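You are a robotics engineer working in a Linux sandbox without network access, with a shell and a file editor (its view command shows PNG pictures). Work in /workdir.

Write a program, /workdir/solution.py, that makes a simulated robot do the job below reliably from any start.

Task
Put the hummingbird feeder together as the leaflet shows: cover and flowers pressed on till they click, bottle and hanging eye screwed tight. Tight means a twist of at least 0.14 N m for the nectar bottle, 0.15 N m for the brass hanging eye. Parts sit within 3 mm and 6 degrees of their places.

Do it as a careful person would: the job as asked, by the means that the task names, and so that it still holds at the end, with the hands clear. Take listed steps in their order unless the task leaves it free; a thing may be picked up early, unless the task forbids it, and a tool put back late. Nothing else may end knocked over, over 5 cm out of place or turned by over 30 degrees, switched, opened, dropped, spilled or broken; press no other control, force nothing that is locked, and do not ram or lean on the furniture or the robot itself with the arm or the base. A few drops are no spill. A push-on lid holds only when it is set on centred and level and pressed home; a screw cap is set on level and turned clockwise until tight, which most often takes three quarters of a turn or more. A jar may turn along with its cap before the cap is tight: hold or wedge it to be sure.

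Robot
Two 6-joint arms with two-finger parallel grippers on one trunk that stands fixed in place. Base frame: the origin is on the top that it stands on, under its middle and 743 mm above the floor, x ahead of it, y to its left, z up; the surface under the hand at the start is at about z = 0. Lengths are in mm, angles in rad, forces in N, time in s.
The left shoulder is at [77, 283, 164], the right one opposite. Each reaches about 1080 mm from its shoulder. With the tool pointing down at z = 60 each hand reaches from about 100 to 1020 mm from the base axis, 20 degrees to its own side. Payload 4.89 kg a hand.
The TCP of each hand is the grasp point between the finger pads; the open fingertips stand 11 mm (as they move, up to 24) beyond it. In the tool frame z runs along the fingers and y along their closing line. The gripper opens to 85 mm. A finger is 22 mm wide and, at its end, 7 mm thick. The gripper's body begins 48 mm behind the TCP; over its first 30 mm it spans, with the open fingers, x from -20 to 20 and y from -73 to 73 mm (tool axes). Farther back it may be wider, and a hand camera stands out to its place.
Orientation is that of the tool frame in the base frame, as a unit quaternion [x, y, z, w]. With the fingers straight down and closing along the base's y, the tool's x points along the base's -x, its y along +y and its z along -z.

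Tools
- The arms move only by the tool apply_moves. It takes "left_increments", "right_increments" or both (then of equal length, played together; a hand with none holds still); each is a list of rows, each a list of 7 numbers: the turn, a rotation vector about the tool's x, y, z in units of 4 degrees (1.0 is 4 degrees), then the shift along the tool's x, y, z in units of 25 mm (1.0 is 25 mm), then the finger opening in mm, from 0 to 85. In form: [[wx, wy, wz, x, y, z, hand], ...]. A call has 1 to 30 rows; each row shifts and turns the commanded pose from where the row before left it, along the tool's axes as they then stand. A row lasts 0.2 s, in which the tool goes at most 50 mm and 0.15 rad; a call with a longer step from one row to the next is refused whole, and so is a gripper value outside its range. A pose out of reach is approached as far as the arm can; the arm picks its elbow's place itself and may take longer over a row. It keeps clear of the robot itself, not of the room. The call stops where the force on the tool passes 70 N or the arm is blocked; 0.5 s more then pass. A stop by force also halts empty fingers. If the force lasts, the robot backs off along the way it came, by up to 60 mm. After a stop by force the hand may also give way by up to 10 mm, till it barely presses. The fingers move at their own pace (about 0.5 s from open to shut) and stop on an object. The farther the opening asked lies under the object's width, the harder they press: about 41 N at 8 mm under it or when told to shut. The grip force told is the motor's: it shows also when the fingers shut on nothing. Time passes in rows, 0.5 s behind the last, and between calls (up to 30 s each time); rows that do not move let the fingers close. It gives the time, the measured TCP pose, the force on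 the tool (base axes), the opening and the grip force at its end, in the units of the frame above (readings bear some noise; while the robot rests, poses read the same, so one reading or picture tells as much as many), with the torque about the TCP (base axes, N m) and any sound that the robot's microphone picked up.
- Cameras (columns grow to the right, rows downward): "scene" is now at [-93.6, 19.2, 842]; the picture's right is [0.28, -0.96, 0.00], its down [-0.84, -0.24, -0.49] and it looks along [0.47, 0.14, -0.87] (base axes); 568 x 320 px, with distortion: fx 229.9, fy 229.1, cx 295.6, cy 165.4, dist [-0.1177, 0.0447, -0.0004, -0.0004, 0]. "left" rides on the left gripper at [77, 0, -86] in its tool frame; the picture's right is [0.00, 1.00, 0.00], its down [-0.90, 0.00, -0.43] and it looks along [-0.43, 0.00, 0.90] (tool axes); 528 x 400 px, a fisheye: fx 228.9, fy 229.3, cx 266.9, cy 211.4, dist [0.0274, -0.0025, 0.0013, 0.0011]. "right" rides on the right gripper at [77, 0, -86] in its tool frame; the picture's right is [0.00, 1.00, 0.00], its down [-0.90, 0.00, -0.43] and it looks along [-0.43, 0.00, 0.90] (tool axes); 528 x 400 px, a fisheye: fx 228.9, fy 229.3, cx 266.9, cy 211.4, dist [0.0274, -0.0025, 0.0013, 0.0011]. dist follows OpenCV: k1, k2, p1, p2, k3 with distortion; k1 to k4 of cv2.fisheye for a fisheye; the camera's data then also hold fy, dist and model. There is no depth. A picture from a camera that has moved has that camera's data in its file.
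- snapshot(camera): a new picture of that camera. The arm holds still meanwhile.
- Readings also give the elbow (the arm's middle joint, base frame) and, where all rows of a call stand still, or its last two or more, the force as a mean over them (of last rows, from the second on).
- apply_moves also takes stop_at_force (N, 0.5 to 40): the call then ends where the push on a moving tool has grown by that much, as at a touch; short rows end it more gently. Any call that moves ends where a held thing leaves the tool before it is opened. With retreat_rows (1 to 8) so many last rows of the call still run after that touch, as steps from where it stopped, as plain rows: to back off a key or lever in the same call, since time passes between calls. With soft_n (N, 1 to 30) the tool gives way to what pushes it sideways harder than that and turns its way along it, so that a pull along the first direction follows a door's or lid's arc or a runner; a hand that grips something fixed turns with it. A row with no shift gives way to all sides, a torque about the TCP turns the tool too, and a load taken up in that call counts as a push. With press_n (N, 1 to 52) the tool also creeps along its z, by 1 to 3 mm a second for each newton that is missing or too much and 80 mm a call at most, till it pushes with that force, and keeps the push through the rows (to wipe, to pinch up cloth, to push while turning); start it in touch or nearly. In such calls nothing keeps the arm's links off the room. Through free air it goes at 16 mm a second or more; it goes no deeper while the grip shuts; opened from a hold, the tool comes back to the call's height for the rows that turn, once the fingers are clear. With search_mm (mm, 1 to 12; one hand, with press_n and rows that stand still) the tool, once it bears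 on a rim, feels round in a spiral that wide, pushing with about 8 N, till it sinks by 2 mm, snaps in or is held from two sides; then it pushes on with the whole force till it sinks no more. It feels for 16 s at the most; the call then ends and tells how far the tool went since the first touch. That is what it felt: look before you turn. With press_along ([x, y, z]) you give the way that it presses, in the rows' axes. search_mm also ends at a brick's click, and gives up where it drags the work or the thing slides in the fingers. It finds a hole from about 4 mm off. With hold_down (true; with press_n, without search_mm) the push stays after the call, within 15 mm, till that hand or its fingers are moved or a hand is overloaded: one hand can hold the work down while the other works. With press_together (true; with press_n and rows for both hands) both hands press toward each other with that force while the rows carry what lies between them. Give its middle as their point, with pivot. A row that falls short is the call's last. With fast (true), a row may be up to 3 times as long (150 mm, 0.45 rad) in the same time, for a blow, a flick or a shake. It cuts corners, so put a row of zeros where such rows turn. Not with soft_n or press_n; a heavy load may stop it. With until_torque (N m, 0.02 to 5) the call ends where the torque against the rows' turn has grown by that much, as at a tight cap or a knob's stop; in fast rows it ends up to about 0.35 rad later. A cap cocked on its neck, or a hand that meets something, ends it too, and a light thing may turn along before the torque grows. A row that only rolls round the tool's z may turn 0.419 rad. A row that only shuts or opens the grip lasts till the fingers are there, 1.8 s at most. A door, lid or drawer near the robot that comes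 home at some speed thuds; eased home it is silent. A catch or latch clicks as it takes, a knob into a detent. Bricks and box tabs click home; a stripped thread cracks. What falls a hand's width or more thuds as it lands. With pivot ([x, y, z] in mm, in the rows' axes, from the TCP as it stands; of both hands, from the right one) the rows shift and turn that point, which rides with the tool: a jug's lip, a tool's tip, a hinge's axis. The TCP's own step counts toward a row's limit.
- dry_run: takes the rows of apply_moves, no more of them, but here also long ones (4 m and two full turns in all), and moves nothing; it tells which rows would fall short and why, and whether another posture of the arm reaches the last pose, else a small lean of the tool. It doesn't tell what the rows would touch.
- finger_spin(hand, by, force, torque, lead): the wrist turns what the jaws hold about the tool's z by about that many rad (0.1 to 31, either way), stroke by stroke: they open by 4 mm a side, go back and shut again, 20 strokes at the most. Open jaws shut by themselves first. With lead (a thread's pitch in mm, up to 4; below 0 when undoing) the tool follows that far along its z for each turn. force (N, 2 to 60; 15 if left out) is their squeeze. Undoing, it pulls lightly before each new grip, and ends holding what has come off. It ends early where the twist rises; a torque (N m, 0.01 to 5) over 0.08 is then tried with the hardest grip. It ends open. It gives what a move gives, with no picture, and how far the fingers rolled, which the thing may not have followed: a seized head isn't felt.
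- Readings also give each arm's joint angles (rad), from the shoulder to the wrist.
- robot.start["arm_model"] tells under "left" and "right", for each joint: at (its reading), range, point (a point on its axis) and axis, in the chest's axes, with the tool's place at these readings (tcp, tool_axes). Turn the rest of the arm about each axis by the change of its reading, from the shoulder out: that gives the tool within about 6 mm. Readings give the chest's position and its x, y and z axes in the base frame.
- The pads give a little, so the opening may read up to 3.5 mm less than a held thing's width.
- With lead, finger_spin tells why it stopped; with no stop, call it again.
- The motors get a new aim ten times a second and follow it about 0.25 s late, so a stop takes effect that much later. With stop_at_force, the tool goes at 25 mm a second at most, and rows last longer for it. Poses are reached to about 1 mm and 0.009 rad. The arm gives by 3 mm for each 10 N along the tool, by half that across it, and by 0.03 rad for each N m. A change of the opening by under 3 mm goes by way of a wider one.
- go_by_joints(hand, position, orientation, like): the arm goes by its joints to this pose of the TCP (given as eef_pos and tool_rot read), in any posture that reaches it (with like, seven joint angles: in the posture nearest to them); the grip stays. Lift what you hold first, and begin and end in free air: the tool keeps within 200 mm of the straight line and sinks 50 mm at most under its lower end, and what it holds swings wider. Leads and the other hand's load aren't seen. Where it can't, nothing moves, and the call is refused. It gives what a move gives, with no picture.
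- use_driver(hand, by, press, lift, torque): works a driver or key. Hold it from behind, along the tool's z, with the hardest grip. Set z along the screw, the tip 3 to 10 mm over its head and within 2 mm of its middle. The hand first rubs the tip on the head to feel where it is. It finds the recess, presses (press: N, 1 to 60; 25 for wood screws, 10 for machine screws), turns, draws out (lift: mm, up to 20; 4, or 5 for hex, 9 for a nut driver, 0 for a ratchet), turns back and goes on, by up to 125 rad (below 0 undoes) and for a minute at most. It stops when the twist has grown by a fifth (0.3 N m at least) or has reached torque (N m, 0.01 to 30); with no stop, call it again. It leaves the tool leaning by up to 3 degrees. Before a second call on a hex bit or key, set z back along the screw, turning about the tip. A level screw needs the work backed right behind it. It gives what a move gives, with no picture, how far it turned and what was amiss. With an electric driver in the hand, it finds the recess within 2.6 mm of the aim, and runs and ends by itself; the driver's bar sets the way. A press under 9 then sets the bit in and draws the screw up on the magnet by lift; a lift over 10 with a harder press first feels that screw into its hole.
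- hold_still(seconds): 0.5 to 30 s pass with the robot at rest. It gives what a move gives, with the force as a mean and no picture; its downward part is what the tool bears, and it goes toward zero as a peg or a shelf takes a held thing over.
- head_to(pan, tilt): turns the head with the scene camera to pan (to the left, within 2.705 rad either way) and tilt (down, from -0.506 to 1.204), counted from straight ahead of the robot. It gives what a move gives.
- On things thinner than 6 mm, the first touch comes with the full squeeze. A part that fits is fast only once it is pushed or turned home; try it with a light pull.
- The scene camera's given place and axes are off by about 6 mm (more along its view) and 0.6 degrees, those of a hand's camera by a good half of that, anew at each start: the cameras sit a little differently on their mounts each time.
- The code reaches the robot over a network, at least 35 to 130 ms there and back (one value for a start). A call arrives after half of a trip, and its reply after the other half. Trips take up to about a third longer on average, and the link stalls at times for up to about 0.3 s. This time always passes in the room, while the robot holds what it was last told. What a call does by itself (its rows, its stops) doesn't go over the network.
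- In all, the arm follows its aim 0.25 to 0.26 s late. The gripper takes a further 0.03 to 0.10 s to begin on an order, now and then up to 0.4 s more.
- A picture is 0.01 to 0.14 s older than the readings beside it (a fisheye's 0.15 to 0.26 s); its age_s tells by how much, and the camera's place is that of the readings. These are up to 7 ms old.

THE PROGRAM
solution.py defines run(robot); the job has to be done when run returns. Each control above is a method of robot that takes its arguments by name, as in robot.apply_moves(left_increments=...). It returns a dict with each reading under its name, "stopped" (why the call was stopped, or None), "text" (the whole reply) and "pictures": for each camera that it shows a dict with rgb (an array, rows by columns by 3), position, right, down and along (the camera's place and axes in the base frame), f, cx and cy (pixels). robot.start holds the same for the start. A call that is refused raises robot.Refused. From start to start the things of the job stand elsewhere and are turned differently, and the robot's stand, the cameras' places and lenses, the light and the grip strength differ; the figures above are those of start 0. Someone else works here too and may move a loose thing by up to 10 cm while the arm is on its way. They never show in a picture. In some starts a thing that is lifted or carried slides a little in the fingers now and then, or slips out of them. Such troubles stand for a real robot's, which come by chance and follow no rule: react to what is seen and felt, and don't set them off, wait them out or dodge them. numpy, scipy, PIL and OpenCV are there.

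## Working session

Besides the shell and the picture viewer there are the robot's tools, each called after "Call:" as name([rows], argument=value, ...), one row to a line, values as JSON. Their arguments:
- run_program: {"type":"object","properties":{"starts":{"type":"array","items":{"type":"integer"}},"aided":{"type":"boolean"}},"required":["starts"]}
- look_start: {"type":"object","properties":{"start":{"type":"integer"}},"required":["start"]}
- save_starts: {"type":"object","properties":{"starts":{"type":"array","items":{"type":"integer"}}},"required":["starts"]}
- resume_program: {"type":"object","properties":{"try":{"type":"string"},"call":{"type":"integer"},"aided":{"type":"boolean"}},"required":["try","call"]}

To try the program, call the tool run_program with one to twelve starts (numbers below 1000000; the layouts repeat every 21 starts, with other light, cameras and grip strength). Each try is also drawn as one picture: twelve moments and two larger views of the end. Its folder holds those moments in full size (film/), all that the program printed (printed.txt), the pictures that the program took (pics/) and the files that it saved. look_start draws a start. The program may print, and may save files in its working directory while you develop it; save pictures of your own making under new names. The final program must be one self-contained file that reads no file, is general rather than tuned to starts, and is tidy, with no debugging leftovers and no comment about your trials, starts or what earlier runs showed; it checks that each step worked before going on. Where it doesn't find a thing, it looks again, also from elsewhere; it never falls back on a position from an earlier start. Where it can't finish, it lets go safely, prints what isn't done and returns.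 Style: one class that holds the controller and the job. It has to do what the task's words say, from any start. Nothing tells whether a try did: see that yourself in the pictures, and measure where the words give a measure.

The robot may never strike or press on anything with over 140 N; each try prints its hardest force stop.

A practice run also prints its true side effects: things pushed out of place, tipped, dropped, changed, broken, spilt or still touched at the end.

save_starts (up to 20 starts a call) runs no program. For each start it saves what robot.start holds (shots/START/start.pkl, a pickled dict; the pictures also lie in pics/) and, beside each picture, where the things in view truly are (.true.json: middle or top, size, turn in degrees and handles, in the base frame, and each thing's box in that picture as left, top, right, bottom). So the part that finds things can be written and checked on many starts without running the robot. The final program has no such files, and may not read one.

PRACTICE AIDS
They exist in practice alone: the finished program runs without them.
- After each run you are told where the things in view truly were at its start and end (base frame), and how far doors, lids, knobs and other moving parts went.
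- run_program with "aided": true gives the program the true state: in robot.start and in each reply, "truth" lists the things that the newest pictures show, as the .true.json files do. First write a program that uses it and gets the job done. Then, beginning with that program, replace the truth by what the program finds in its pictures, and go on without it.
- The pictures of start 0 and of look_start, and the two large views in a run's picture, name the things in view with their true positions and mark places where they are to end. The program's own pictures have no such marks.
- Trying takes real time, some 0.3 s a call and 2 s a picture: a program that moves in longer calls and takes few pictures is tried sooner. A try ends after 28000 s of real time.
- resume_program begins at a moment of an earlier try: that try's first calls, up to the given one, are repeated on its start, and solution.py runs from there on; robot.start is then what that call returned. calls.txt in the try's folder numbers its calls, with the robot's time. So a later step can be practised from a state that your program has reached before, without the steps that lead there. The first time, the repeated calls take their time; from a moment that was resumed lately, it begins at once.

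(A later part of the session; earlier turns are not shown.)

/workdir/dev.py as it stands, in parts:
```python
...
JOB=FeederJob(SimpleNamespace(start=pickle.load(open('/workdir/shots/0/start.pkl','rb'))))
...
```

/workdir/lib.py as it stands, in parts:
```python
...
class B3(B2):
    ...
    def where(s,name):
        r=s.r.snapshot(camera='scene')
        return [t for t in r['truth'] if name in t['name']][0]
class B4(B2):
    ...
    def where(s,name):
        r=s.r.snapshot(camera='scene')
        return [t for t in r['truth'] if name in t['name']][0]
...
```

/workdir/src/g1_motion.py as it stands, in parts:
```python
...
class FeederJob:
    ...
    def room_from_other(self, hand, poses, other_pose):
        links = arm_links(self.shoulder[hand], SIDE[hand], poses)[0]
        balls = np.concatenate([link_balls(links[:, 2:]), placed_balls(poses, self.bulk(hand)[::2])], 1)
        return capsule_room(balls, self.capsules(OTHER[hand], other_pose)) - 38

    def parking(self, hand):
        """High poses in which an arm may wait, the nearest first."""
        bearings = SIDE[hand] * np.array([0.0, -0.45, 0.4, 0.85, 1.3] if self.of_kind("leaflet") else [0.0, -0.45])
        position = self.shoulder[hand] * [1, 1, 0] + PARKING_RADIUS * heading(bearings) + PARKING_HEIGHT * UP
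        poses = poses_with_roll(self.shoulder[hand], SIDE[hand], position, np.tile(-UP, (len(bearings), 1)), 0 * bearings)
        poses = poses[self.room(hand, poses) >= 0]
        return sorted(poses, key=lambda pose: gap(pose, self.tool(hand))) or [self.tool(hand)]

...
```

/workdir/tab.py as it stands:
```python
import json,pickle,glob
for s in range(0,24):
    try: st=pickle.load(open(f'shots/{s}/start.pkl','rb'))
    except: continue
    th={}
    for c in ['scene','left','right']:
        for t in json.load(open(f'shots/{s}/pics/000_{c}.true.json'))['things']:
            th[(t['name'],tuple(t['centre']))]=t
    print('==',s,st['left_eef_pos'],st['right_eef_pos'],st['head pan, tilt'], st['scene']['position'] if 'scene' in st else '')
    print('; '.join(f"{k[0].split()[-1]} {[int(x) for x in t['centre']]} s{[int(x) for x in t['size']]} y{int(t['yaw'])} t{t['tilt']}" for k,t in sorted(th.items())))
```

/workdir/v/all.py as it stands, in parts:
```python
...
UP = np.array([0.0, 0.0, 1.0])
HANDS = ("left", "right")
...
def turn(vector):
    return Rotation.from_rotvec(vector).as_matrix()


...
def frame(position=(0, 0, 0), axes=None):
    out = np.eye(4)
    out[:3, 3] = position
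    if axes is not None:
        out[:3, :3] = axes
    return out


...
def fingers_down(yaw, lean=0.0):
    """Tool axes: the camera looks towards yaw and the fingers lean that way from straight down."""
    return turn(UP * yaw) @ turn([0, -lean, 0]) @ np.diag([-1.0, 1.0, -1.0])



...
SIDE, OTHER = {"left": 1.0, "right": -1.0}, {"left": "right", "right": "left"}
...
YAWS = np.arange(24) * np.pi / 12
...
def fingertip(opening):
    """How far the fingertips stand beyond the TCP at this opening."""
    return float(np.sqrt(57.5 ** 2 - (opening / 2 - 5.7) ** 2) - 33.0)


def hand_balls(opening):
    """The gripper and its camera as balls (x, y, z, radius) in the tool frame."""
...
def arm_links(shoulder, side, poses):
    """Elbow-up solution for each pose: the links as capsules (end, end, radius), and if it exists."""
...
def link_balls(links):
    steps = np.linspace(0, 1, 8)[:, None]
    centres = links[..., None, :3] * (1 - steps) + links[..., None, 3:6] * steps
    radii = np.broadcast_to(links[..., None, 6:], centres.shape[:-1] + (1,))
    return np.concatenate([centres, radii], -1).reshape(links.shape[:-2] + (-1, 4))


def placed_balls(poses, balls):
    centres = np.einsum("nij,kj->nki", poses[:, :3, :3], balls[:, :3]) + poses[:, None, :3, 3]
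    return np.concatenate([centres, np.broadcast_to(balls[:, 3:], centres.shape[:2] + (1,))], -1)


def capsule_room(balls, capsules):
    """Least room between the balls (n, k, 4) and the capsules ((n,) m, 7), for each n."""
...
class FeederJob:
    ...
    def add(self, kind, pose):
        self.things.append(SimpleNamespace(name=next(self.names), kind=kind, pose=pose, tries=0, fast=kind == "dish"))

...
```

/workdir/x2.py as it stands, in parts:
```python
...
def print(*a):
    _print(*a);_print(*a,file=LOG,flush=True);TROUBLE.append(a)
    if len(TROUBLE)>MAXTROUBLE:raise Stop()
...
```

```bash
cd /workdir; cat src/g2_seeing.py
```

```text
    # ------------------------------------------------------------ seeing

    def look(self, camera):
        return self.view_of(camera, self.robot.snapshot(camera=camera)["pictures"][camera])

    def view_of(self, camera, picture):
        arms = [self.capsules(hand, self.tool(hand))[:7 if hand == camera else None] for hand in HANDS]
        pole = np.linspace([0, 0, 100, 20], [-140, 0, 745, 20], 30)
        robot = np.vstack([link_balls(np.vstack([MAST[:2], *arms])), pole])
        gripper = () if camera == "scene" else (camera, self.tool(camera), min(self.width(camera), 85))
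        return develop(make_view(picture, self.correction[camera], robot, *gripper))

    def look_at(self, hand, target, distance, slant, roll):
        """A list with one picture of a point, from the side that leaves the wrist nearest to this roll, or with none."""
        others = [other for other in self.things if np.linalg.norm(other.pose[:2, 3] - target[:2]) > 15]
        for farther, flatter in ((0, 1), (50, 1), (50, 0.7), (140, 1), (140, 0.6), (260, 0.7)):
            poses = view_poses(target, distance + farther, slant * flatter)
            poses = poses[self.workable(hand, poses) >= 0]
            blocked = [hidden(target, (pose @ CAMERA)[:3, 3], others, slack=7.0) for pose in poses]
            for pose in poses[np.argsort(abs(self.roll(hand, poses) - roll) + 2.5 * np.array(blocked))[:4]]:
                if self.travel(hand, pose):
                    return [self.look(hand)]
        return []

    def roll(self, hand, poses=None):
        return roll_of(self.shoulder[hand], SIDE[hand], self.tool(hand) if poses is None else poses)

    def others(self, thing):
        return [other for other in self.things if other is not thing]

    def loose(self, kind):
        return [thing for thing in self.of_kind(kind) if thing not in self.feeder]

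    def missing(self):
        return [kind for kind in ("dish", *dict.fromkeys(ORDER)) if len(self.of_kind(kind)) < max(ORDER.count(kind), 1)]

    def add(self, kind, pose):
        self.things.append(SimpleNamespace(name=next(self.names), kind=kind, pose=pose, tries=0, fast=kind == "dish"))

    def floor_at(self, place):
        """Height of what a small thing would lie on at this place."""
        for thing in self.of_kind("block") + [thing for thing in self.feeder if thing.kind == "cover"]:
            top = 20.0 if thing.kind == "block" else 34.0
            if distance_to(thing.kind, apply(inverse(thing.pose), [*place[:2], top - 2])) < 0:
                return top
        return 0.0

    def finds(self, kind, views, others, tilts, wanted=lambda place: True):
        """Likely poses of a thing, on the table or on other things, that no other thing takes up, as (score, pose)."""
        found, radius = [], SHAPES[kind]["blob"][2]
        for tilt, floor in itertools.product(tilts, (0.0, 20.0, 34.0) if radius < 30 else (0.0,)):
            found += candidates(kind, views, others, tilt, floor,
                                lambda place: wanted(place) and (radius > 30 or self.floor_at(place) == floor))
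        return [(score, pose) for score, pose in found if score > 0.3 and self.vacant(kind, pose, others)]

    def vacant(self, kind, pose, others):
        patch, radius = patch_of(kind, pose), SHAPES[kind]["blob"][2]
        return all(distance_to(other.kind, apply(inverse(other.pose), patch)) > min(0.25 * radius, 8) for other in others)

    def identify(self, views, tipped):
        """Finds everything but the feeder anew in these views: the large things first, and the clearest of them first."""
        self.things = self.feeder + self.of_kind("leaflet") * bool(self.feeder)
        for kinds in (("dish", "cover", "roof", "block"), ("bottle", "cup", "flower", "eye")):
            found = [(score, kind, pose) for kind in kinds if kind in self.missing() + ["block"]
                     for score, pose in self.finds(kind, views, self.things, (0.0, *SHAPES[kind].get("tipped", ()) * tipped))]
            for _, kind, pose in sorted(found, key=lambda entry: -entry[0]):
                if len(self.of_kind(kind)) < max(ORDER.count(kind), 1) and self.vacant(kind, pose, self.things):
                    self.add(kind, pose)
            if not self.of_kind("leaflet"):
                score, pose = find_leaflet(views, np.array([np.zeros(3)] + [thing.pose[:3, 3] for thing in self.things]))
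                if score > 0.25:
                    self.add("leaflet", pose)

    def survey(self):
        """Looks over the table with all three cameras, from further places as long as a part is missing."""
        for hand in HANDS:
            self.park(hand)
        views = []
        for pan in (1.5, -1.3, 0.2):
            self.call("head_to", pan=pan, tilt=1.2)
            views.append(self.look("scene"))
        for swing, height in ((0.0, 365), (1.3, 340), (-1.3, 340)):
            for hand, lookouts in LOOKOUTS.items():
                for x, y, yaw in lookouts:
                    pose = frame([x, y, height], fingers_down(yaw + swing, -0.2))
                    if self.workable(hand, pose[None])[0] >= 0 and self.travel(hand, pose):
                        views.append(self.look(hand))
                self.identify(views, tipped=bool(self.feeder or swing))
            if not self.missing():
                break
        self.feeder = self.feeder or self.of_kind("dish")
        if not self.feeder:
            raise RuntimeError("the nectar dish was not found")

    def shows(self, thing, view):
        return likeness([window(view, thing.kind, thing.pose)], thing.kind, thing.pose)

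    def refine(self, thing, views, others):
        """Fits a loose thing to the edges in the views. Gives the share of its edges that agrees."""
        patch = patch_of(thing.kind, thing.pose)
        raised = float(self.floor_at(patch) > 0 and thing.kind != "block")
        spins = thing.kind in ("eye", "block") or 0.3 < tilt_of(thing.pose) < 3
        spread = [3, 3, 6 * raised, 0.03 * raised, 0.03 * raised, 0.2 * spins]
        agreement = fit_edges(views, [([thing], frame(patch), spread)], others, reaches=(8, 5, 3, 2, 1.5)[1 - int(raised):])
        if thing.kind == "cover":
            spin_into_place(views, [thing])
            agreement = fit_edges(views, [([thing], frame(patch), [1, 1, 0, 0, 0, 0.03])], others, reaches=(2, 1.5))
        return agreement

    def recognise(self, part, views, reach=150.0):
        """Finds a loose part within reach of its last place, and how it lies. Tells whether it is there."""
        last, others, trials = patch_of(part.kind, part.pose), self.others(part), []
        tilts, reach = (0.0, *SHAPES[part.kind].get("tipped", ())), reach + SHAPES[part.kind]["blob"][2]
        found = self.finds(part.kind, views, others, tilts, lambda place: np.linalg.norm((place - last)[:2]) < reach)
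        found = [(score - np.linalg.norm((patch_of(part.kind, pose) - last)[:2]) / 1000
                  - (0.03 + 0.05 * (len(views) < 2)) * (tilt_of(pose) > 0.3), pose) for score, pose in found]
        for score, pose in sorted(found, key=lambda entry: -entry[0])[:4]:
            trial = SimpleNamespace(kind=part.kind, pose=pose)
            trials.append((score + 0.4 * self.refine(trial, views, others), trial.pose))
        merit, pose = max(trials, key=lambda entry: entry[0], default=(0, None))
        if merit > 0.5:
            part.pose = pose
        return merit > 0.5

    def fit_feeder(self, views):
        """Measures where the feeder stands, also if it was moved. Tells whether it was seen."""
        before, marker = [thing.pose for thing in self.feeder], self.feeder[0]
        for thing in self.feeder:
            marker = thing if thing.kind in ("cover", "roof") else marker

        def fit_from(jump):
            for thing, pose in zip(self.feeder, before):
                thing.pose = shifted(pose, jump)
            pivot, copies = frame(self.feeder[0].pose[:3, 3]), [dict(view) for view in views]
            slack = [0, 0, 6 * (views[0]["hand"] not in self.calibrated), 0, 0, 0]
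            fit_edges(copies, [(self.feeder, pivot, [3, 3, 0, 0, 0, 0])], self.things, slack, (7, 4, 2.5))
            if marker.kind != "roof":
                spin_into_place(copies, self.feeder)
            return fit_edges(copies, [(self.feeder, pivot, [1, 1, 0, 0, 0, 0.03])], self.things, slack, (2, 1.5))

        if fit_from(0) < 0.5:
            for thing, pose in zip(self.feeder, before):
                thing.pose = pose
            found = candidates(marker.kind, views, self.of_kind("leaflet"), floor=marker.pose[2, 3],
                               wanted=lambda place: np.linalg.norm(place[:2] - marker.pose[:2, 3]) < 160)
            jumps = [np.zeros(3)] + [(pose - marker.pose)[:3, 3] * [1, 1, 0] for score, pose in found[:2] if score > 0.15]
            if fit_from(max(jumps, key=fit_from)) < 0.33:
                for thing, pose in zip(self.feeder, before):
                    thing.pose = pose
                return False
        stack = [thing for thing in self.feeder if thing.kind in ("bottle", "roof", "cup", "eye") and thing.fast]
        if stack:
            fit_edges(views, [(stack, frame(stack[0].pose[:3, 3]), [0.3, 0.3, 0, 0.006, 0.006, 0])], self.things,
                      reaches=(3, 2, 1.5))
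        return True

    def feeder_top(self):
        return max(apply(thing.pose, 2 * extent(thing.kind)[0])[2] for thing in self.feeder)

    def view_feeder(self, hand, height, distance, slant, roll):
        """Looks at the feeder at this height and measures it; from farther off and other sides if it does not show."""
        for farther, aside in ((0, 0), (120, 1.5), (0, -1.5), (200, 3)):
            target = self.feeder[0].pose[:3, 3] + height * UP
            views = self.look_at(hand, target, distance + farther, slant, wrap(roll + aside))
            if views and self.fit_feeder(views) and np.linalg.norm(self.feeder[0].pose[:2, 3] - target[:2]) < 40:
                return views
        raise RuntimeError("the feeder is not to be seen")

    def calibrate(self, hand):
        """Finds how a hand's camera sits on its mount, from views all round the feeder."""
        if hand in self.calibrated:
            return
        views, side, height = [], np.sign(self.roll(hand)) or 1.0, min(self.feeder_top() / 2, 60)
        for distance, slant, roll in ((200, 0.45, 2.4), (270, 0.75, 0.8), (200, 0.45, -0.8), (230, 0.6, -2.4)):
            before = self.feeder[0].pose
            view = self.view_feeder(hand, height, distance + 2 * (height - 15), slant, side * roll)
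            views = views * (gap(before, self.feeder[0].pose) < 20) + view
        groups = [(self.feeder, frame(self.feeder[0].pose[:3, 3]), [5, 5, 0, 0, 0, 0.05])]
        groups += [([thing], frame(thing.pose[:3, 3]), [5, 5, 0, 0, 0, 0]) for thing in self.loose("cover") + self.loose("roof")]
        given = views[0]["pose"]
        if fit_edges(views, groups, self.things, [4, 4, 4, 0.007, 0.007, 0.007], (9, 7, 5, 3, 2, 1.5, 1.5)) < 0.35 or len(views) < 3:
            raise RuntimeError(f"the {hand} camera could not be calibrated")
        self.correction[hand] = self.correction[hand] @ inverse(given) @ views[0]["pose"]
        self.calibrated.add(hand)
```

```bash
cd /workdir; cat t11.py; cat dev.py; cat ed.py; python3 tab.py | head -50; sed -n '240,250p' runs/024_start3/calls.txt | cut -c1-200
```

```text
exec(open('/workdir/dev.py').read())
# grasp feasibility on all layouts, from truth
for s in range(21):
    th={}
    for ss in (s,s+21):
      for f in glob.glob(f'/workdir/shots/{ss}/pics/*.true.json'):
        for t in json.load(open(f))['things']: th[(t['name'],tuple(np.round(np.array(t['centre'][:2])/12)))]=t
    JOB.things=[]
    for t in truth_things(th.values()):
        if all(gap(o.pose,t['pose'])>9 or o.kind!=t['kind'] for o in JOB.things):JOB.add(t['kind'],t['pose'])
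    if not JOB.of_kind('leaflet'):JOB.add('leaflet',frame([-300,-400,0],turn(UP*2.4)) if s in(14,15,18) else frame([630,400,0],turn(UP*-1.57)))
    JOB.feeder=JOB.of_kind('dish');out=f'{s}:';t0=time.time()
    for t in JOB.things:
        if t.kind in GRIPS:
            c=JOB.best_grasp(t,['right','left'])
            out+=f" {t.kind[:2]}"+('-NONE' if c is None else c[0][0].upper()+(f"{np.degrees(np.pi-tilt_of(c[1])):.0f}" if tilt_of(c[1])<3.1 else '')+('n' if c[2]-c[3]==9 else ''))
    print(out,f'{time.time()-t0:.1f}s')
import pickle,json,glob,os,sys,time
open('/workdir/v/all.py','w').write(''.join(open(f).read() for f in sorted(glob.glob('/workdir/src/*.py'))));exec(compile(open('/workdir/v/all.py').read(),'/workdir/v/all.py','exec'))
np.set_printoptions(precision=2,suppress=True,linewidth=170)
HEIGHT=dict(dish=30,cover=27,flower=21,bottle=192,roof=35,cup=28,eye=45,block=20,leaflet=265)
def truth_things(ts):
    out=[]
    for t in ts:
        k=t['name'].split()[-1]
        c=np.array(t['centre'],float)
        z=c[2]-HEIGHT[k]/2
        out.append(dict(kind=k,pose=frame([c[0],c[1],0 if abs(z)<.8 else z],turn(UP*np.radians(t['yaw']))),tilt=t['tilt'],centre=c))
    return out
JOB=FeederJob(SimpleNamespace(start=pickle.load(open('/workdir/shots/0/start.pkl','rb'))))
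def view_from(pic,last,hand,corr=np.eye(4)):
    JOB.reading=last;JOB.correction[hand]=corr;return JOB.view_of(hand,pic)
def draw(v,things,im=None,sc=1):
    im=cv2.resize(bgr(v),None,fx=sc,fy=sc,interpolation=cv2.INTER_CUBIC) if im is None else im
    for k,p in things:
        if k=='leaflet':P=wire(np.array([[-210,-96,0],[210,-96,0],[210,44,265],[-210,44,265],[-210,-96,0.]]),10)[0]
        elif k=='block':P=solids(k)[0][1]
        else:
            P=edges_of(k,apply(inverse(p),v['pose'][:3,3]))[0];P=P[~hidden(apply(p,P),v['pose'][:3,3],[SimpleNamespace(kind=k,pose=p)])]
        for q in (project(v,apply(p,P))+.5)*sc-.5:
            if abs(q).max()<1e4:cv2.circle(im,tuple(np.round(q).astype(int)),0 if sc<3 else 1,(255,255,0),-1)
    return im
def load(f,corr=np.eye(4)):
    d=pickle.load(open(f,'rb'));p=d['pic']
    hand=min(HANDS,key=lambda h:np.linalg.norm(np.subtract(d['last'][h+'_eef_pos'],p['position']))) if len(p['dist'])==4 else 'scene'
    v=view_from(p,d['last'],hand,corr);v['truth']=truth_things(d['truth'] or []);v['file']=f
    return v
def start_views(s):
    st=pickle.load(open(f'/workdir/shots/{s}/start.pkl','rb'));th={}
    for c in ['scene','left','right']:
        for t in json.load(open(f'/workdir/shots/{s}/pics/000_{c}.true.json'))['things']: th[(t['name'],tuple(t['centre']))]=t
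    return [view_from(st['pictures'][c],st,c) for c in ['scene','left','right']],truth_things(th.values())
def bgr(v): return np.clip(v['rgb'][:,:,::-1],0,255).astype(np.uint8)
def grid(ims,cols,out='/workdir/v/a.png'):
    h=max(i.shape[0] for i in ims);w=max(i.shape[1] for i in ims);rows=(len(ims)+cols-1)//cols
    M=np.zeros((h*rows,w*cols,3),np.uint8)
    for k,i in enumerate(ims):
        r,c=divmod(k,cols);M[r*h:r*h+i.shape[0],c*w:c*w+i.shape[1]]=i
    cv2.imwrite(out,M)
def restore(run,*ns):
    """JOB as it was at the last of these pictures; gives the views"""
    d0=glob.glob(f'/workdir/runs/{run}*')[0] if not os.path.isdir(run) else run;V=[]
    for n in ns:
        d=pickle.load(open(f'{d0}/{n:03d}.pkl','rb'));JOB.things=[];JOB.feeder=[];JOB.held=None
        for k,p,f,h in d['things']:
            JOB.add(k,p);t=JOB.things[-1]
            if f:JOB.feeder.append(t)
            if h:JOB.held=t;t.in_hand=d['in_hand'];t.hand=d['hand'];t.width=d['last'][d['hand']+'_opening'];t.grip=GRIPS[k][0][0]*UP
        JOB.feeder.sort(key=lambda t:(('dish',)+ORDER).index(t.kind))
        v=view_from(d['pic'],d['last'],d['hand'],d['corr']);v['truth']=truth_things(d['truth']);V.append(v)
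    return V
def nearest(kind,xy): return min(JOB.of_kind(kind),key=lambda t:np.linalg.norm(t.pose[:2,3]-xy))
def crop(v,things,at,half=100,sc=4):
    c=(project(v,np.array(at,float))*sc).astype(int);im=cv2.copyMakeBorder(draw(v,things,sc=sc),half,half,half,half,0)
    return im[c[1]:c[1]+2*half,c[0]:c[0]+2*half]
import re
def sub(f,old,new):
    p='/workdir/src/'+f;s=open(p).read();assert s.count(old)==1,(f,old,s.count(old));open(p,'w').write(s.replace(old,new))
def fn(f,name,new):
    """replace a function or method by name"""
    p='/workdir/src/'+f;s=open(p).read();m=re.search(r'^( *)def '+name+r'\(',s,re.M);ind=m.group(1)
    e=re.search(r'^ {0,%d}(?=[^\s])'%len(ind),s[m.end():].split('\n',1)[1],re.M)
    off=m.end()+len(s[m.end():].split('\n',1)[0])+1
    end=off+e.start() if e else len(s)
    body=s[m.start():end];tail=body[len(body.rstrip('\n')):]
    open(p,'w').write(s[:m.start()]+(new.strip('\n')+tail if new else '')+s[end:])
== 0 [591.5, 351.0, 316.0] [551.0, -105.6, 252.2] [0.281, 1.054] 
cup [151, 200, 14] s[48, 48, 28] y-59 t0; eye [452, 306, 23] s[31, 22, 45] y78 t0; roof [276, 480, 18] s[142, 142, 35] y-10 t0; block [305, -115, 10] s[180, 120, 20] y-90 t0; cover [296, 287, 14] s[131, 131, 27] y-81 t0; flower [166, 84, 10] s[28, 27, 21] y171 t0; flower [172, 0, 10] s[28, 27, 21] y2 t0; flower [211, -217, 10] s[28, 27, 21] y135 t0; flower [379, -200, 10] s[28, 27, 21] y-152 t0; leaflet [613, 370, 133] s[420, 193, 265] y-98 t0; bottle [524, -2, 96] s[53, 53, 192] y149 t0; dish [300, 100, 15] s[181, 180, 30] y-178 t0
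== 1 [498.2, 621.3, 309.5] [560.7, -22.0, 331.4] [0.201, 0.984] 
cup [212, 277, 14] s[48, 48, 28] y3 t0; eye [447, 461, 23] s[31, 22, 45] y96 t0; roof [308, 609, 18] s[142, 142, 35] y80 t0; block [297, -69, 10] s[180, 120, 20] y-82 t0; cover [305, 410, 14] s[131, 131, 27] y-47 t0; flower [186, -133, 10] s[28, 27, 21] y70 t0; flower [376, -5, 12] s[28, 27, 21] y78 t86; flower [382, 113, 10] s[28, 27, 21] y125 t0; flower [445, 243, 10] s[28, 27, 21] y-92 t0; leaflet [633, 449, 133] s[420, 193, 265] y-108 t0; bottle [459, -40, 96] s[53, 53, 192] y5 t0; dish [217, 139, 15] s[181, 180, 30] y179 t0
== 2 [401.2, 451.2, 334.6] [474.7, -11.1, 288.4] [0.257, 1.047] 
cup [190, 421, 14] s[48, 48, 28] y-55 t0; eye [444, 291, 23] s[31, 22, 45] y80 t0; roof [367, 554, 18] s[142, 142, 35] y-164 t0; block [305, -65, 10] s[180, 120, 20] y-90 t0; cover [305, 340, 14] s[131, 131, 27] y-90 t0; flower [195, -129, 10] s[28, 27, 21] y12 t0; flower [200, 157, 10] s[28, 27, 21] y-130 t0; flower [267, -180, 10] s[28, 27, 21] y-69 t0; flower [402, -126, 10] s[28, 27, 21] y47 t0; leaflet [629, 366, 133] s[420, 193, 265] y-105 t0; bottle [497, -6, 96] s[53, 53, 192] y-38 t0; dish [359, 152, 15] s[181, 180, 30] y-81 t0
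== 3 [530.5, 476.5, 308.2] [557.8, -60.9, 312.4] [0.246, 1.138] 
cup [247, 348, 14] s[48, 48, 28] y-88 t0; eye [389, 242, 23] s[31, 22, 45] y-149 t0; roof [299, 527, 18] s[142, 142, 35] y-56 t0; block [308, -186, 10] s[180, 120, 20] y-113 t0; cover [136, 231, 14] s[131, 131, 27] y-84 t0; flower [148, -35, 10] s[28, 27, 21] y-62 t0; flower [152, 106, 10] s[28, 27, 21] y-40 t0; flower [176, 45, 10] s[28, 27, 21] y141 t0; flower [372, 163, 10] s[28, 27, 21] y178 t0; leaflet [611, 308, 133] s[420, 193, 265] y-97 t0; bottle [221, -193, 96] s[53, 53, 192] y52 t0; dish [330, 32, 15] s[181, 180, 30] y3 t0
== 4 [541.2, 148.3, 279.0] [525.4, -334.8, 328.6] [0.422, 1.194] 
cup [317, 315, 14] s[48, 48, 28] y-141 t0; eye [310, 205, 23] s[31, 22, 45] y-93 t0; roof [211, 450, 18] s[142, 142, 35] y171 t0; cover [159, 260, 14] s[131, 131, 27] y-102 t0; flower [78, -208, 10] s[28, 27, 21] y-102 t0; flower [95, -50, 10] s[28, 27, 21] y-170 t0; flower [98, -183, 10] s[28, 27, 21] y-146 t180; flower [124, -293, 10] s[28, 27, 21] y-153 t0; leaflet [504, 352, 133] s[420, 193, 265] y-86 t0; bottle [410, -139, 96] s[53, 53, 192] y-172 t0; dish [238, 35, 15] s[181, 180, 30] y-87 t0
== 5 [244.8, 748.2, 342.2] [547.7, -120.1, 254.7] [0.508, 1.103] 
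cup [200, 427, 14] s[48, 48, 28] y-177 t0; eye [149, 345, 23] s[31, 22, 45] y-86 t0; roof [367, 587, 18] s[142, 142, 35] y-83 t0; block [305, -65, 10] s[180, 120, 20] y-90 t0; cover [363, 381, 14] s[131, 131, 27] y28 t0; flower [187, -75, 10] s[28, 27, 21] y-118 t0; flower [226, -149, 10] s[28, 27, 21] y-147 t0; flower [338, -182, 10] s[28, 27, 21] y-173 t0; flower [411, -116, 10] s[28, 27, 21] y7 t0; bottle [330, -65, 102] s[53, 53, 192] y-90 t0; dish [267, 157, 15] s[181, 180, 30] y-70 t0
== 6 [443.5, 512.1, 299.2] [474.6, 18.4, 308.0] [0.398, 1.086] 
cup [274, 286, 14] s[48, 48, 28] y-104 t0; eye [191, 183, 23] s[31, 22, 45] y-167 t0; roof [206, 526, 18] s[142, 142, 35] y104 t0; block [305, -115, 10] s[180, 120, 20] y-90 t0; cover [437, 369, 14] s[131, 131, 27] y-166 t0; flower [202, -103, 10] s[28, 27, 21] y71 t0; flower [209, 241, 10] s[28, 27, 21] y-107 t0; flower [399, -138, 10] s[28, 27, 21] y84 t0; flower [419, -78, 10] s[28, 27, 21] y133 t0; leaflet [669, 291, 133] s[420, 193, 265] y-81 t0; bottle [156, 108, 96] s[53, 53, 192] y-128 t0; dish [364, 110, 15] s[181, 180, 30] y-78 t0
== 7 [519.5, 322.1, 319.0] [591.8, -165.7, 320.7] [0.435, 1.112] 
cup [109, 294, 14] s[48, 48, 28] y174 t0; eye [351, 499, 23] s[31, 22, 45] y60 t0; roof [287, 653, 18] s[142, 142, 35] y-161 t0; block [305, -65, 10] s[180, 120, 20] y-90 t0; cover [327, 356, 14] s[131, 131, 27] y-4 t0; flower [287, -183, 10] s[28, 27, 21] y178 t0; flower [380, -156, 9] s[28, 27, 21] y31 t51; flower [389, -67, 12] s[28, 27, 21] y56 t86; flower [425, 9, 10] s[28, 27, 21] y-106 t0; leaflet [564, 377, 133] s[420, 193, 265] y-77 t0; bottle [186, -37, 96] s[53, 53, 192] y-21 t0; dish [306, 135, 15] s[181, 180, 30] y-90 t0
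== 8 [536.8, 162.6, 307.6] [601.8, -298.8, 291.9] [0.288, 1.126] 
cup [104, 223, 14] s[48, 48, 28] y-161 t0; eye [211, 280, 23] s[31, 22, 45] y-90 t0; roof [285, 527, 18] s[142, 142, 35] y143 t0; block [305, -165, 10] s[180, 120, 20] y-90 t0; cover [387, 240, 14] s[131, 131, 27] y-158 t0; flower [162, -204, 10] s[28, 27, 21] y-109 t0; flower [164, -50, 10] s[28, 27, 21] y-133 t0; flower [175, -127, 10] s[28, 27, 21] y43 t0; flower [388, -133, 10] s[28, 27, 21] y-156 t0; leaflet [634, 316, 133] s[420, 193, 265] y-86 t0; bottle [420, -218, 96] s[53, 53, 192] y71 t0; dish [318, 42, 15] s[181, 180, 30] y-85 t0
== 9 [537.5, 374.9, 272.3] [556.0, -74.2, 261.7] [0.518, 1.162] 
cup [183, 326, 14] s[48, 48, 28] y-9 t0; eye [181, 211, 23] s[31, 22, 45] y10 t0; roof [282, 643, 18] s[142, 142, 35] y-118 t0; block [305, -65, 10] s[180, 120, 20] y-90 t0; cover [378, 377, 14] s[131, 131, 27] y21 t0; flower [197, 101, 10] s[28, 27, 21] y136 t0; flower [343, -187, 9] s[28, 27, 21] y136 t51; flower [402, -63, 10] s[28, 27, 21] y172 t0; flower [456, 205, 10] s[28, 27, 21] y180 t0; leaflet [625, 382, 133] s[420, 193, 265] y-93 t0; bottle [122, -124, 96] s[53, 53, 192] y-145 t0; dish [325, 149, 15] s[181, 180, 30] y-90 t0
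== 10 [523.8, 503.0, 297.4] [559.4, -40.5, 272.6] [0.253, 1.133] 
cup [93, 264, 14] s[48, 48, 28] y38 t0; eye [387, 339, 23] s[31, 22, 45] y-180 t0; roof [342, 637, 18] s[142, 142, 35] y-108 t0; block [333, -104, 10] s[180, 120, 20] y-101 t0; cover [244, 430, 14] s[131, 131, 27] y-172 t0; flower [195, 95, 10] s[28, 27, 21] y39 t0; flower [200, -57, 10] s[28, 27, 21] y-150 t0; flower [203, 28, 10] s[28, 27, 21] y-101 t0; flower [452, 48, 10] s[28, 27, 21] y-74 t0; leaflet [603, 437, 133] s[420, 193, 265] y-89 t0; bottle [363, -217, 96] s[53, 53, 192] y151 t0; dish [334, 184, 15] s[181, 180, 30] y-88 t0
== 11 [599.6, 486.0, 346.9] [548.3, -119.0, 344.5] [0.326, 1.087] 
cup [170, 373, 14] s[48, 48, 28] y123 t0; eye [103, 226, 23] s[31, 22, 45] y138 t0; roof [380, 577, 18] s[142, 142, 35] y56 t0; block [417, -127, 10] s[180, 120, 20] y-110 t0; cover [345, 317, 14] s[131, 131, 27] y-101 t0; flower [172, -50, 10] s[28, 27, 21] y-90 t0; flower [222, -172, 10] s[28, 27, 21] y166 t0; flower [352, -91, 10] s[28, 27, 21] y14 t0; flower [448, 66, 10] s[28, 27, 21] y65 t0; leaflet [629, 403, 133] s[420, 193, 265] y-97 t0; bottle [500, -128, 96] s[53, 53, 192] y-80 t0; dish [280, 91, 15] s[181, 180, 30] y-90 t0
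== 12 [438.3, 448.1, 248.9] [474.5, -14.2, 288.6] [0.723, 1.166] 
cup [431, 563, 14] s[48, 48, 28] y116 t0; eye [509, 181, 23] s[31, 22, 45] y84 t0; roof [259, 588, 18] s[142, 142, 35] y156 t0; block [305, -65, 10] s[180, 120, 20] y-90 t0; cover [301, 333, 14] s[131, 131, 27] y-103 t0; flower [204, -93, 10] s[28, 27, 21] y168 t0; flower [204, -31, 10] s[28, 27, 21] y92 t0; flower [293, -192, 10] s[28, 27, 21] y-113 t0; flower [425, -60, 10] s[28, 27, 21] y-158 t0; leaflet [642, 438, 133] s[420, 193, 265] y-84 t0; bottle [373, 87, 96] s[53, 53, 192] y-164 t0; dish [225, 140, 15] s[181, 180, 30] y-6 t0
== 13 [265.3, 737.1, 303.3] [553.3, -92.9, 310.1] [0.44, 1.052] 
cup [176, 377, 14] s[48, 48, 28] y50 t0; eye [323, 497, 23] s[31, 22, 45] y111 t0; roof [352, 649, 18] s[142, 142, 35] y-150 t0; block [305, -65, 10] s[180, 120, 20] y-90 t0; cover [337, 372, 14] s[131, 131, 27] y115 t0; flower [175, 109, 10] s[28, 27, 21] y-22 t0; flower [213, -198, 10] s[28, 27, 21] y163 t0; flower [271, -208, 10] s[28, 27, 21] y60 t0; flower [409, -119, 10] s[28, 27, 21] y150 t0; bottle [165, -52, 96] s[53, 53, 192] y-22 t0; dish [331, 151, 15] s[181, 180, 30] y-98 t0
== 14 [501.6, 599.6, 301.3] [386.0, 44.0, 347.9] [-0.284, 1.201] 
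cup [96, -238, 14] s[48, 48, 28] y167 t0; eye [117, 21, 23] s[31, 22, 45] y53 t0; roof [-108, -119, 18] s[142, 142, 35] y-65 t0; block [396, 262, 10] s[180, 120, 20] y45 t0; cover [153, -80, 14] s[131, 131, 27] y-43 t0; flower [182, 250, 10] s[28, 27, 21] y-121 t0; flower [321, 361, 10] s[28, 27, 21] y-142 t0; flower [332, 4, 10] s[28, 27, 21] y106 t0; flower [493, 334, 10] s[28, 27, 21] y-127 t0; bottle [463, 81, 96] s[53, 53, 192] y166 t0; dish [253, 121, 15] s[181, 180, 30] y44 t0
== 15 [529.4, 328.5, 274.9] [652.1, -237.8, 277.5] [-0.29, 1.159] 
cup [233, -179, 14] s[48, 48, 28] y33 t0; eye [107, -11, 23] s[31, 22, 45] y148 t0; roof [-163, -289, 18] s[142, 142, 35] y141 t0; block [407, 189, 10] s[180, 120, 20] y44 t0; cover [78, -121, 14] s[131, 131, 27] y45 t0; flower [298, 274, 10] s[28, 27, 21] y75 t0; flower [318, 206, 10] s[28, 27, 21] y98 t0; flower [361, 252, 10] s[28, 27, 21] y118 t0; flower [525, 138, 10] s[28, 27, 21] y15 t0; bottle [422, -68, 96] s[53, 53, 192] y32 t0; dish [260, 30, 15] s[181, 180, 30] y142 t0
== 16 [454.1, 388.4, 301.4] [474.7, -3.1, 341.1] [0.328, 1.098] 
cup [473, 290, 14] s[48, 48, 28] y101 t0; eye [126, 260, 23] s[31, 22, 45] y-140 t0; roof [242, 495, 18] s[142, 142, 35] y87 t0; block [335, -59, 10] s[180, 120, 20] y-96 t0; cover [305, 340, 14] s[131, 131, 27] y-90 t0; flower [170, -74, 10] s[28, 27, 21] y26 t0; flower [258, -159, 12] s[28, 27, 21] y134 t86; flower [434, 110, 10] s[28, 27, 21] y-39 t0; flower [434, 163, 10] s[28, 27, 21] y140 t0; leaflet [657, 361, 133] s[420, 193, 265] y-86 t0; bottle [456, -64, 96] s[53, 53, 192] y101 t0; dish [271, 154, 15] s[181, 180, 30] y94 t0
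== 17 [563.5, 388.3, 310.2] [612.1, -124.9, 282.8] [0.684, 1.138] 
cup [122, 187, 14] s[48, 48, 28] y113 t0; eye [329, 480, 23] s[31, 22, 45] y-139 t0; roof [210, 519, 18] s[142, 142, 35] y4 t0; block [305, -65, 10] s[180, 120, 20] y-90 t0; cover [305, 341, 14] s[131, 131, 27] y84 t0; flower [202, -183, 10] s[28, 27, 21] y-62 t0; flower [205, -63, 10] s[28, 27, 21] y-54 t0; flower [323, -192, 10] s[28, 27, 21] y43 t0; flower [420, -23, 10] s[28, 27, 21] y-159 t0; leaflet [587, 459, 133] s[420, 193, 265] y-96 t0; bottle [454, 169, 96] s[53, 53, 192] y53 t0; dish [302, 158, 15] s[181, 180, 30] y87 t0
== 18 [618.6, 426.4, 309.3] [553.3, -92.3, 314.7] [-0.471, 1.197] 
cup [292, -239, 14] s[48, 48, 28] y-138 t0; eye [97, 138, 23] s[31, 22, 45] y-139 t0; roof [-82, -186, 18] s[142, 142, 35] y-23 t0; block [396, 204, 10] s[180, 120, 20] y46 t0; cover [95, -106, 14] s[131, 131, 27] y43 t0; flower [273, 235, 10] s[28, 27, 21] y158 t0; flower [385, 304, 10] s[28, 27, 21] y35 t0; flower [400, 65, 10] s[28, 27, 21] y-73 t0; flower [503, 103, 10] s[28, 27, 21] y-86 t0; bottle [584, 211, 96] s[53, 53, 192] y-131 t0; dish [239, 29, 15] s[181, 180, 30] y41 t0
== 19 [603.1, 526.5, 254.0] [561.3, -2.2, 313.7] [0.658, 1.105] 
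cup [160, 346, 14] s[48, 48, 28] y-108 t0; eye [444, 446, 23] s[31, 22, 45] y-30 t0; roof [266, 649, 18] s[142, 142, 35] y-145 t0; block [305, -65, 10] s[180, 120, 20] y-90 t0; cover [302, 395, 14] s[131, 131, 27] y100 t0; flower [191, 145, 10] s[28, 27, 21] y-157 t0; flower [253, -214, 10] s[28, 27, 21] y-2 t0; flower [403, 22, 10] s[28, 27, 21] y-81 t0; flower [406, -102, 10] s[28, 27, 21] y111 t0; leaflet [663, 373, 133] s[420, 193, 265] y-95 t0; bottle [159, -49, 96] s[53, 53, 192] y163 t0; dish [317, 170, 15] s[181, 180, 30] y-89 t0
== 20 [464.4, 451.0, 260.5] [558.0, -58.6, 323.9] [0.325, 1.11] 
cup [389, 306, 14] s[48, 48, 28] y-155 t0; eye [483, 305, 23] s[31, 22, 45] y-36 t0; roof [279, 582, 18] s[142, 142, 35] y-77 t0; block [305, -65, 10] s[180, 120, 20] y-90 t0; cover [113, 261, 14] s[131, 131, 27] y87 t0; flower [164, -46, 10] s[28, 27, 21] y-107 t0; flower [173, 96, 10] s[28, 27, 21] y-49 t0; flower [426, -56, 10] s[28, 27, 21] y-13 t0; flower [457, 171, 10] s[28, 27, 21] y23 t0; leaflet [631, 373, 133] s[420, 193, 265] y-89 t0; bottle [182, -161, 96] s[53, 53, 192] y108 t0; dish [318, 149, 15] s[181, 180, 30] y-100 t0
== 21 [532.7, 315.4, 254.2] [545.5, -131.7, 333.9] [0.403, 1.108] 
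cup [151, 200, 14] s[48, 48, 28] y-59 t0; eye [452, 306, 23] s[31, 22, 45] y78 t0; roof [276, 480, 18] s[142, 142, 35] y-10 t0; block [305, -115, 10] s[180, 120, 20] y-90 t0; cover [296, 288, 14] s[131, 131, 27] y-81 t0; flower [166, 84, 10] s[28, 27, 21] y171 t0; flower [172, 0, 10] s[28, 27, 21] y2 t0; flower [211, -217, 10] s[28, 27, 21] y135 t0; flower [379, -200, 10] s[28, 27, 21] y-152 t0; leaflet [613, 370, 133] s[420, 193, 265] y-98 t0; bottle [524, -1, 96] s[53, 53, 192] y149 t0; dish [300, 100, 15] s[181, 180, 30] y-178 t0
== 22 [337.9, 762.6, 273.3] [560.6, -9.3, 247.3] [0.552, 1.038] 
cup [212, 277, 14] s[48, 48, 28] y3 t0; eye [447, 461, 23] s[31, 22, 45] y96 t0; roof [308, 609, 18] s[142, 142, 35] y80 t0; block [297, -69, 10] s[180, 120, 20] y-82 t0; cover [306, 410, 14] s[131, 131, 27] y-47 t0; flower [186, -133, 10] s[28, 27, 21] y70 t0; flower [376, -5, 12] s[28, 27, 21] y78 t86; flower [382, 113, 10] s[28, 27, 21] y125 t0; flower [445, 243, 10] s[28, 27, 21] y-92 t0; bottle [459, -40, 96] s[53, 53, 192] y5 t0; dish [218, 139, 15] s[181, 180, 30] y179 t0
== 23 [486.2, 448.5, 272.1] [474.6, -2.0, 337.1] [0.447, 1.093] 
cup [190, 421, 14] s[48, 48, 28] y-55 t0; eye [444, 291, 23] s[31, 22, 45] y80 t0; roof [367, 554, 18] s[142, 142, 35] y-164 t0; block [305, -65, 10] s[180, 120, 20] y-90 t0; cover [305, 340, 14] s[131, 131, 27] y-90 t0; flower [195, -129, 10] s[28, 27, 21] y12 t0; flower [200, 157, 10] s[28, 27, 21] y-130 t0; flower [267, -180, 10] s[28, 27, 21] y-69 t0; flower [402, -126, 10] s[28, 27, 21] y47 t0; leaflet [629, 366, 133] s[420, 193, 265] y-105 t0; bottle [497, -6, 96] s[53, 53, 192] y-38 t0; dish [359, 152, 15] s[181, 180, 30] y-81 t0
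240 533.6 s apply_moves
241 534.5 s apply_moves
242 535.5 s apply_moves
243 536.5 s apply_moves
244 537.5 s apply_moves
245 538.4 s apply_moves
246 539.4 s apply_moves
247 541.2 s apply_moves
248 542.2 s apply_moves
249 545.0 s apply_moves
250 546.0 s apply_moves
```

```bash
cd /workdir; cat > t20.py <<'E'
exec(open('/workdir/dev.py').read())
JOB.things=[];JOB.add('dish',frame([267,157,0]));JOB.add('leaflet',frame([630,400,0],turn(UP*-1.57)));JOB.feeder=JOB.things[:1]
p=np.array([149,345,29.5])
print(JOB.shoulder)
for hand in HANDS:
  for lean in (0,.2,.4,.6,.8,1.0,1.2):
    best=[]
    for spin in (0,np.pi/2,np.pi,-np.pi/2):
      axes=[fingers_down(y,lean)@turn(UP*spin) for y in YAWS]
      poses=np.array([frame(p-a@[0,0,fingertip(6)-8],a) for a in axes])
      links,ex=arm_links(JOB.shoulder[hand],SIDE[hand],poses);balls=hand_balls(42)
      arm,tool=link_balls(links[:,2:]),placed_balls(poses,balls);wrist=np.concatenate([link_balls(links[:,5:]),tool],1)
      r1=capsule_room(wrist,links[:,:1]);r1b=capsule_room(wrist,links[:,1:3]);r2=capsule_room(tool,links[:,3:5]);r3=(tool[...,2]-tool[...,3]).min(1)
      ro=np.max([JOB.room_from_other(hand,poses,q) for q in JOB.parking(OTHER[hand])],0)+38
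      r=np.where(ex&(r3>0),np.min([r1,r1b,r2,ro],0),-999);k=r.argmax()
      best.append(f"sp{spin:.1f} y{np.degrees(YAWS[k]):.0f} base{r1[k]:.0f} sh{r1b[k]:.0f} fa{r2[k]:.0f} o{ro[k]:.0f}" if r[k]>-999 else '-')
    print(hand,lean,' | '.join(best))
E
python3 t20.py
```

```text
{'left': array([ 60.2, 420.1, 164.1]), 'right': array([  60.2, -419.9,  164.1])}
left 0 - | - | - | -
left 0.2 - | - | - | -
left 0.4 sp0.0 y120 base27 sh19 fa86 o578 | sp1.6 y150 base17 sh1 fa111 o582 | sp3.1 y120 base1 sh-2 fa66 o578 | sp-1.6 y120 base18 sh15 fa103 o578
left 0.6 sp0.0 y135 base38 sh42 fa89 o560 | sp1.6 y135 base23 sh32 fa102 o560 | sp3.1 y105 base26 sh28 fa52 o519 | sp-1.6 y90 base26 sh32 fa85 o514
left 0.8 sp0.0 y135 base38 sh69 fa88 o530 | sp1.6 y90 base27 sh40 fa79 o469 | sp3.1 y135 base38 sh45 fa73 o530 | sp-1.6 y75 base31 sh41 fa71 o472
left 1.0 sp0.0 y135 base39 sh89 fa88 o508 | sp1.6 y60 base33 sh35 fa56 o460 | sp3.1 y135 base39 sh72 fa76 o508 | sp-1.6 y60 base36 sh44 fa56 o460
left 1.2 - | - | sp3.1 y135 base40 sh93 fa79 o495 | -
right 0 sp0.0 y90 base550 sh278 fa114 o-15 | sp1.6 y0 base550 sh278 fa124 o-15 | sp3.1 y90 base550 sh278 fa124 o-15 | sp-1.6 y0 base550 sh278 fa114 o-15
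right 0.2 sp0.0 y105 base501 sh282 fa116 o5 | sp1.6 y195 base572 sh277 fa121 o4 | sp3.1 y90 base498 sh282 fa129 o-1 | sp-1.6 y195 base572 sh277 fa134 o2
right 0.4 sp0.0 y165 base540 sh278 fa158 o20 | sp1.6 y210 base622 sh276 fa127 o14 | sp3.1 y105 base457 sh286 fa140 o4 | sp-1.6 y195 base597 sh276 fa146 o10
right 0.6 sp0.0 y150 base499 sh280 fa169 o43 | sp1.6 y210 base660 sh277 fa137 o22 | sp3.1 y105 base422 sh285 fa151 o16 | sp-1.6 y195 base624 sh276 fa157 o21
right 0.8 sp0.0 y135 base445 sh285 fa175 o55 | sp1.6 y195 base645 sh278 fa157 o27 | sp3.1 y150 base489 sh281 fa183 o40 | sp-1.6 y195 base654 sh278 fa166 o27
right 1.0 sp0.0 y135 base434 sh286 fa188 o58 | sp1.6 y135 base434 sh286 fa190 o32 | sp3.1 y135 base434 sh286 fa190 o58 | sp-1.6 y135 base434 sh286 fa190 o32
right 1.2 - | - | sp3.1 y120 base401 sh263 fa190 o50 | -
```

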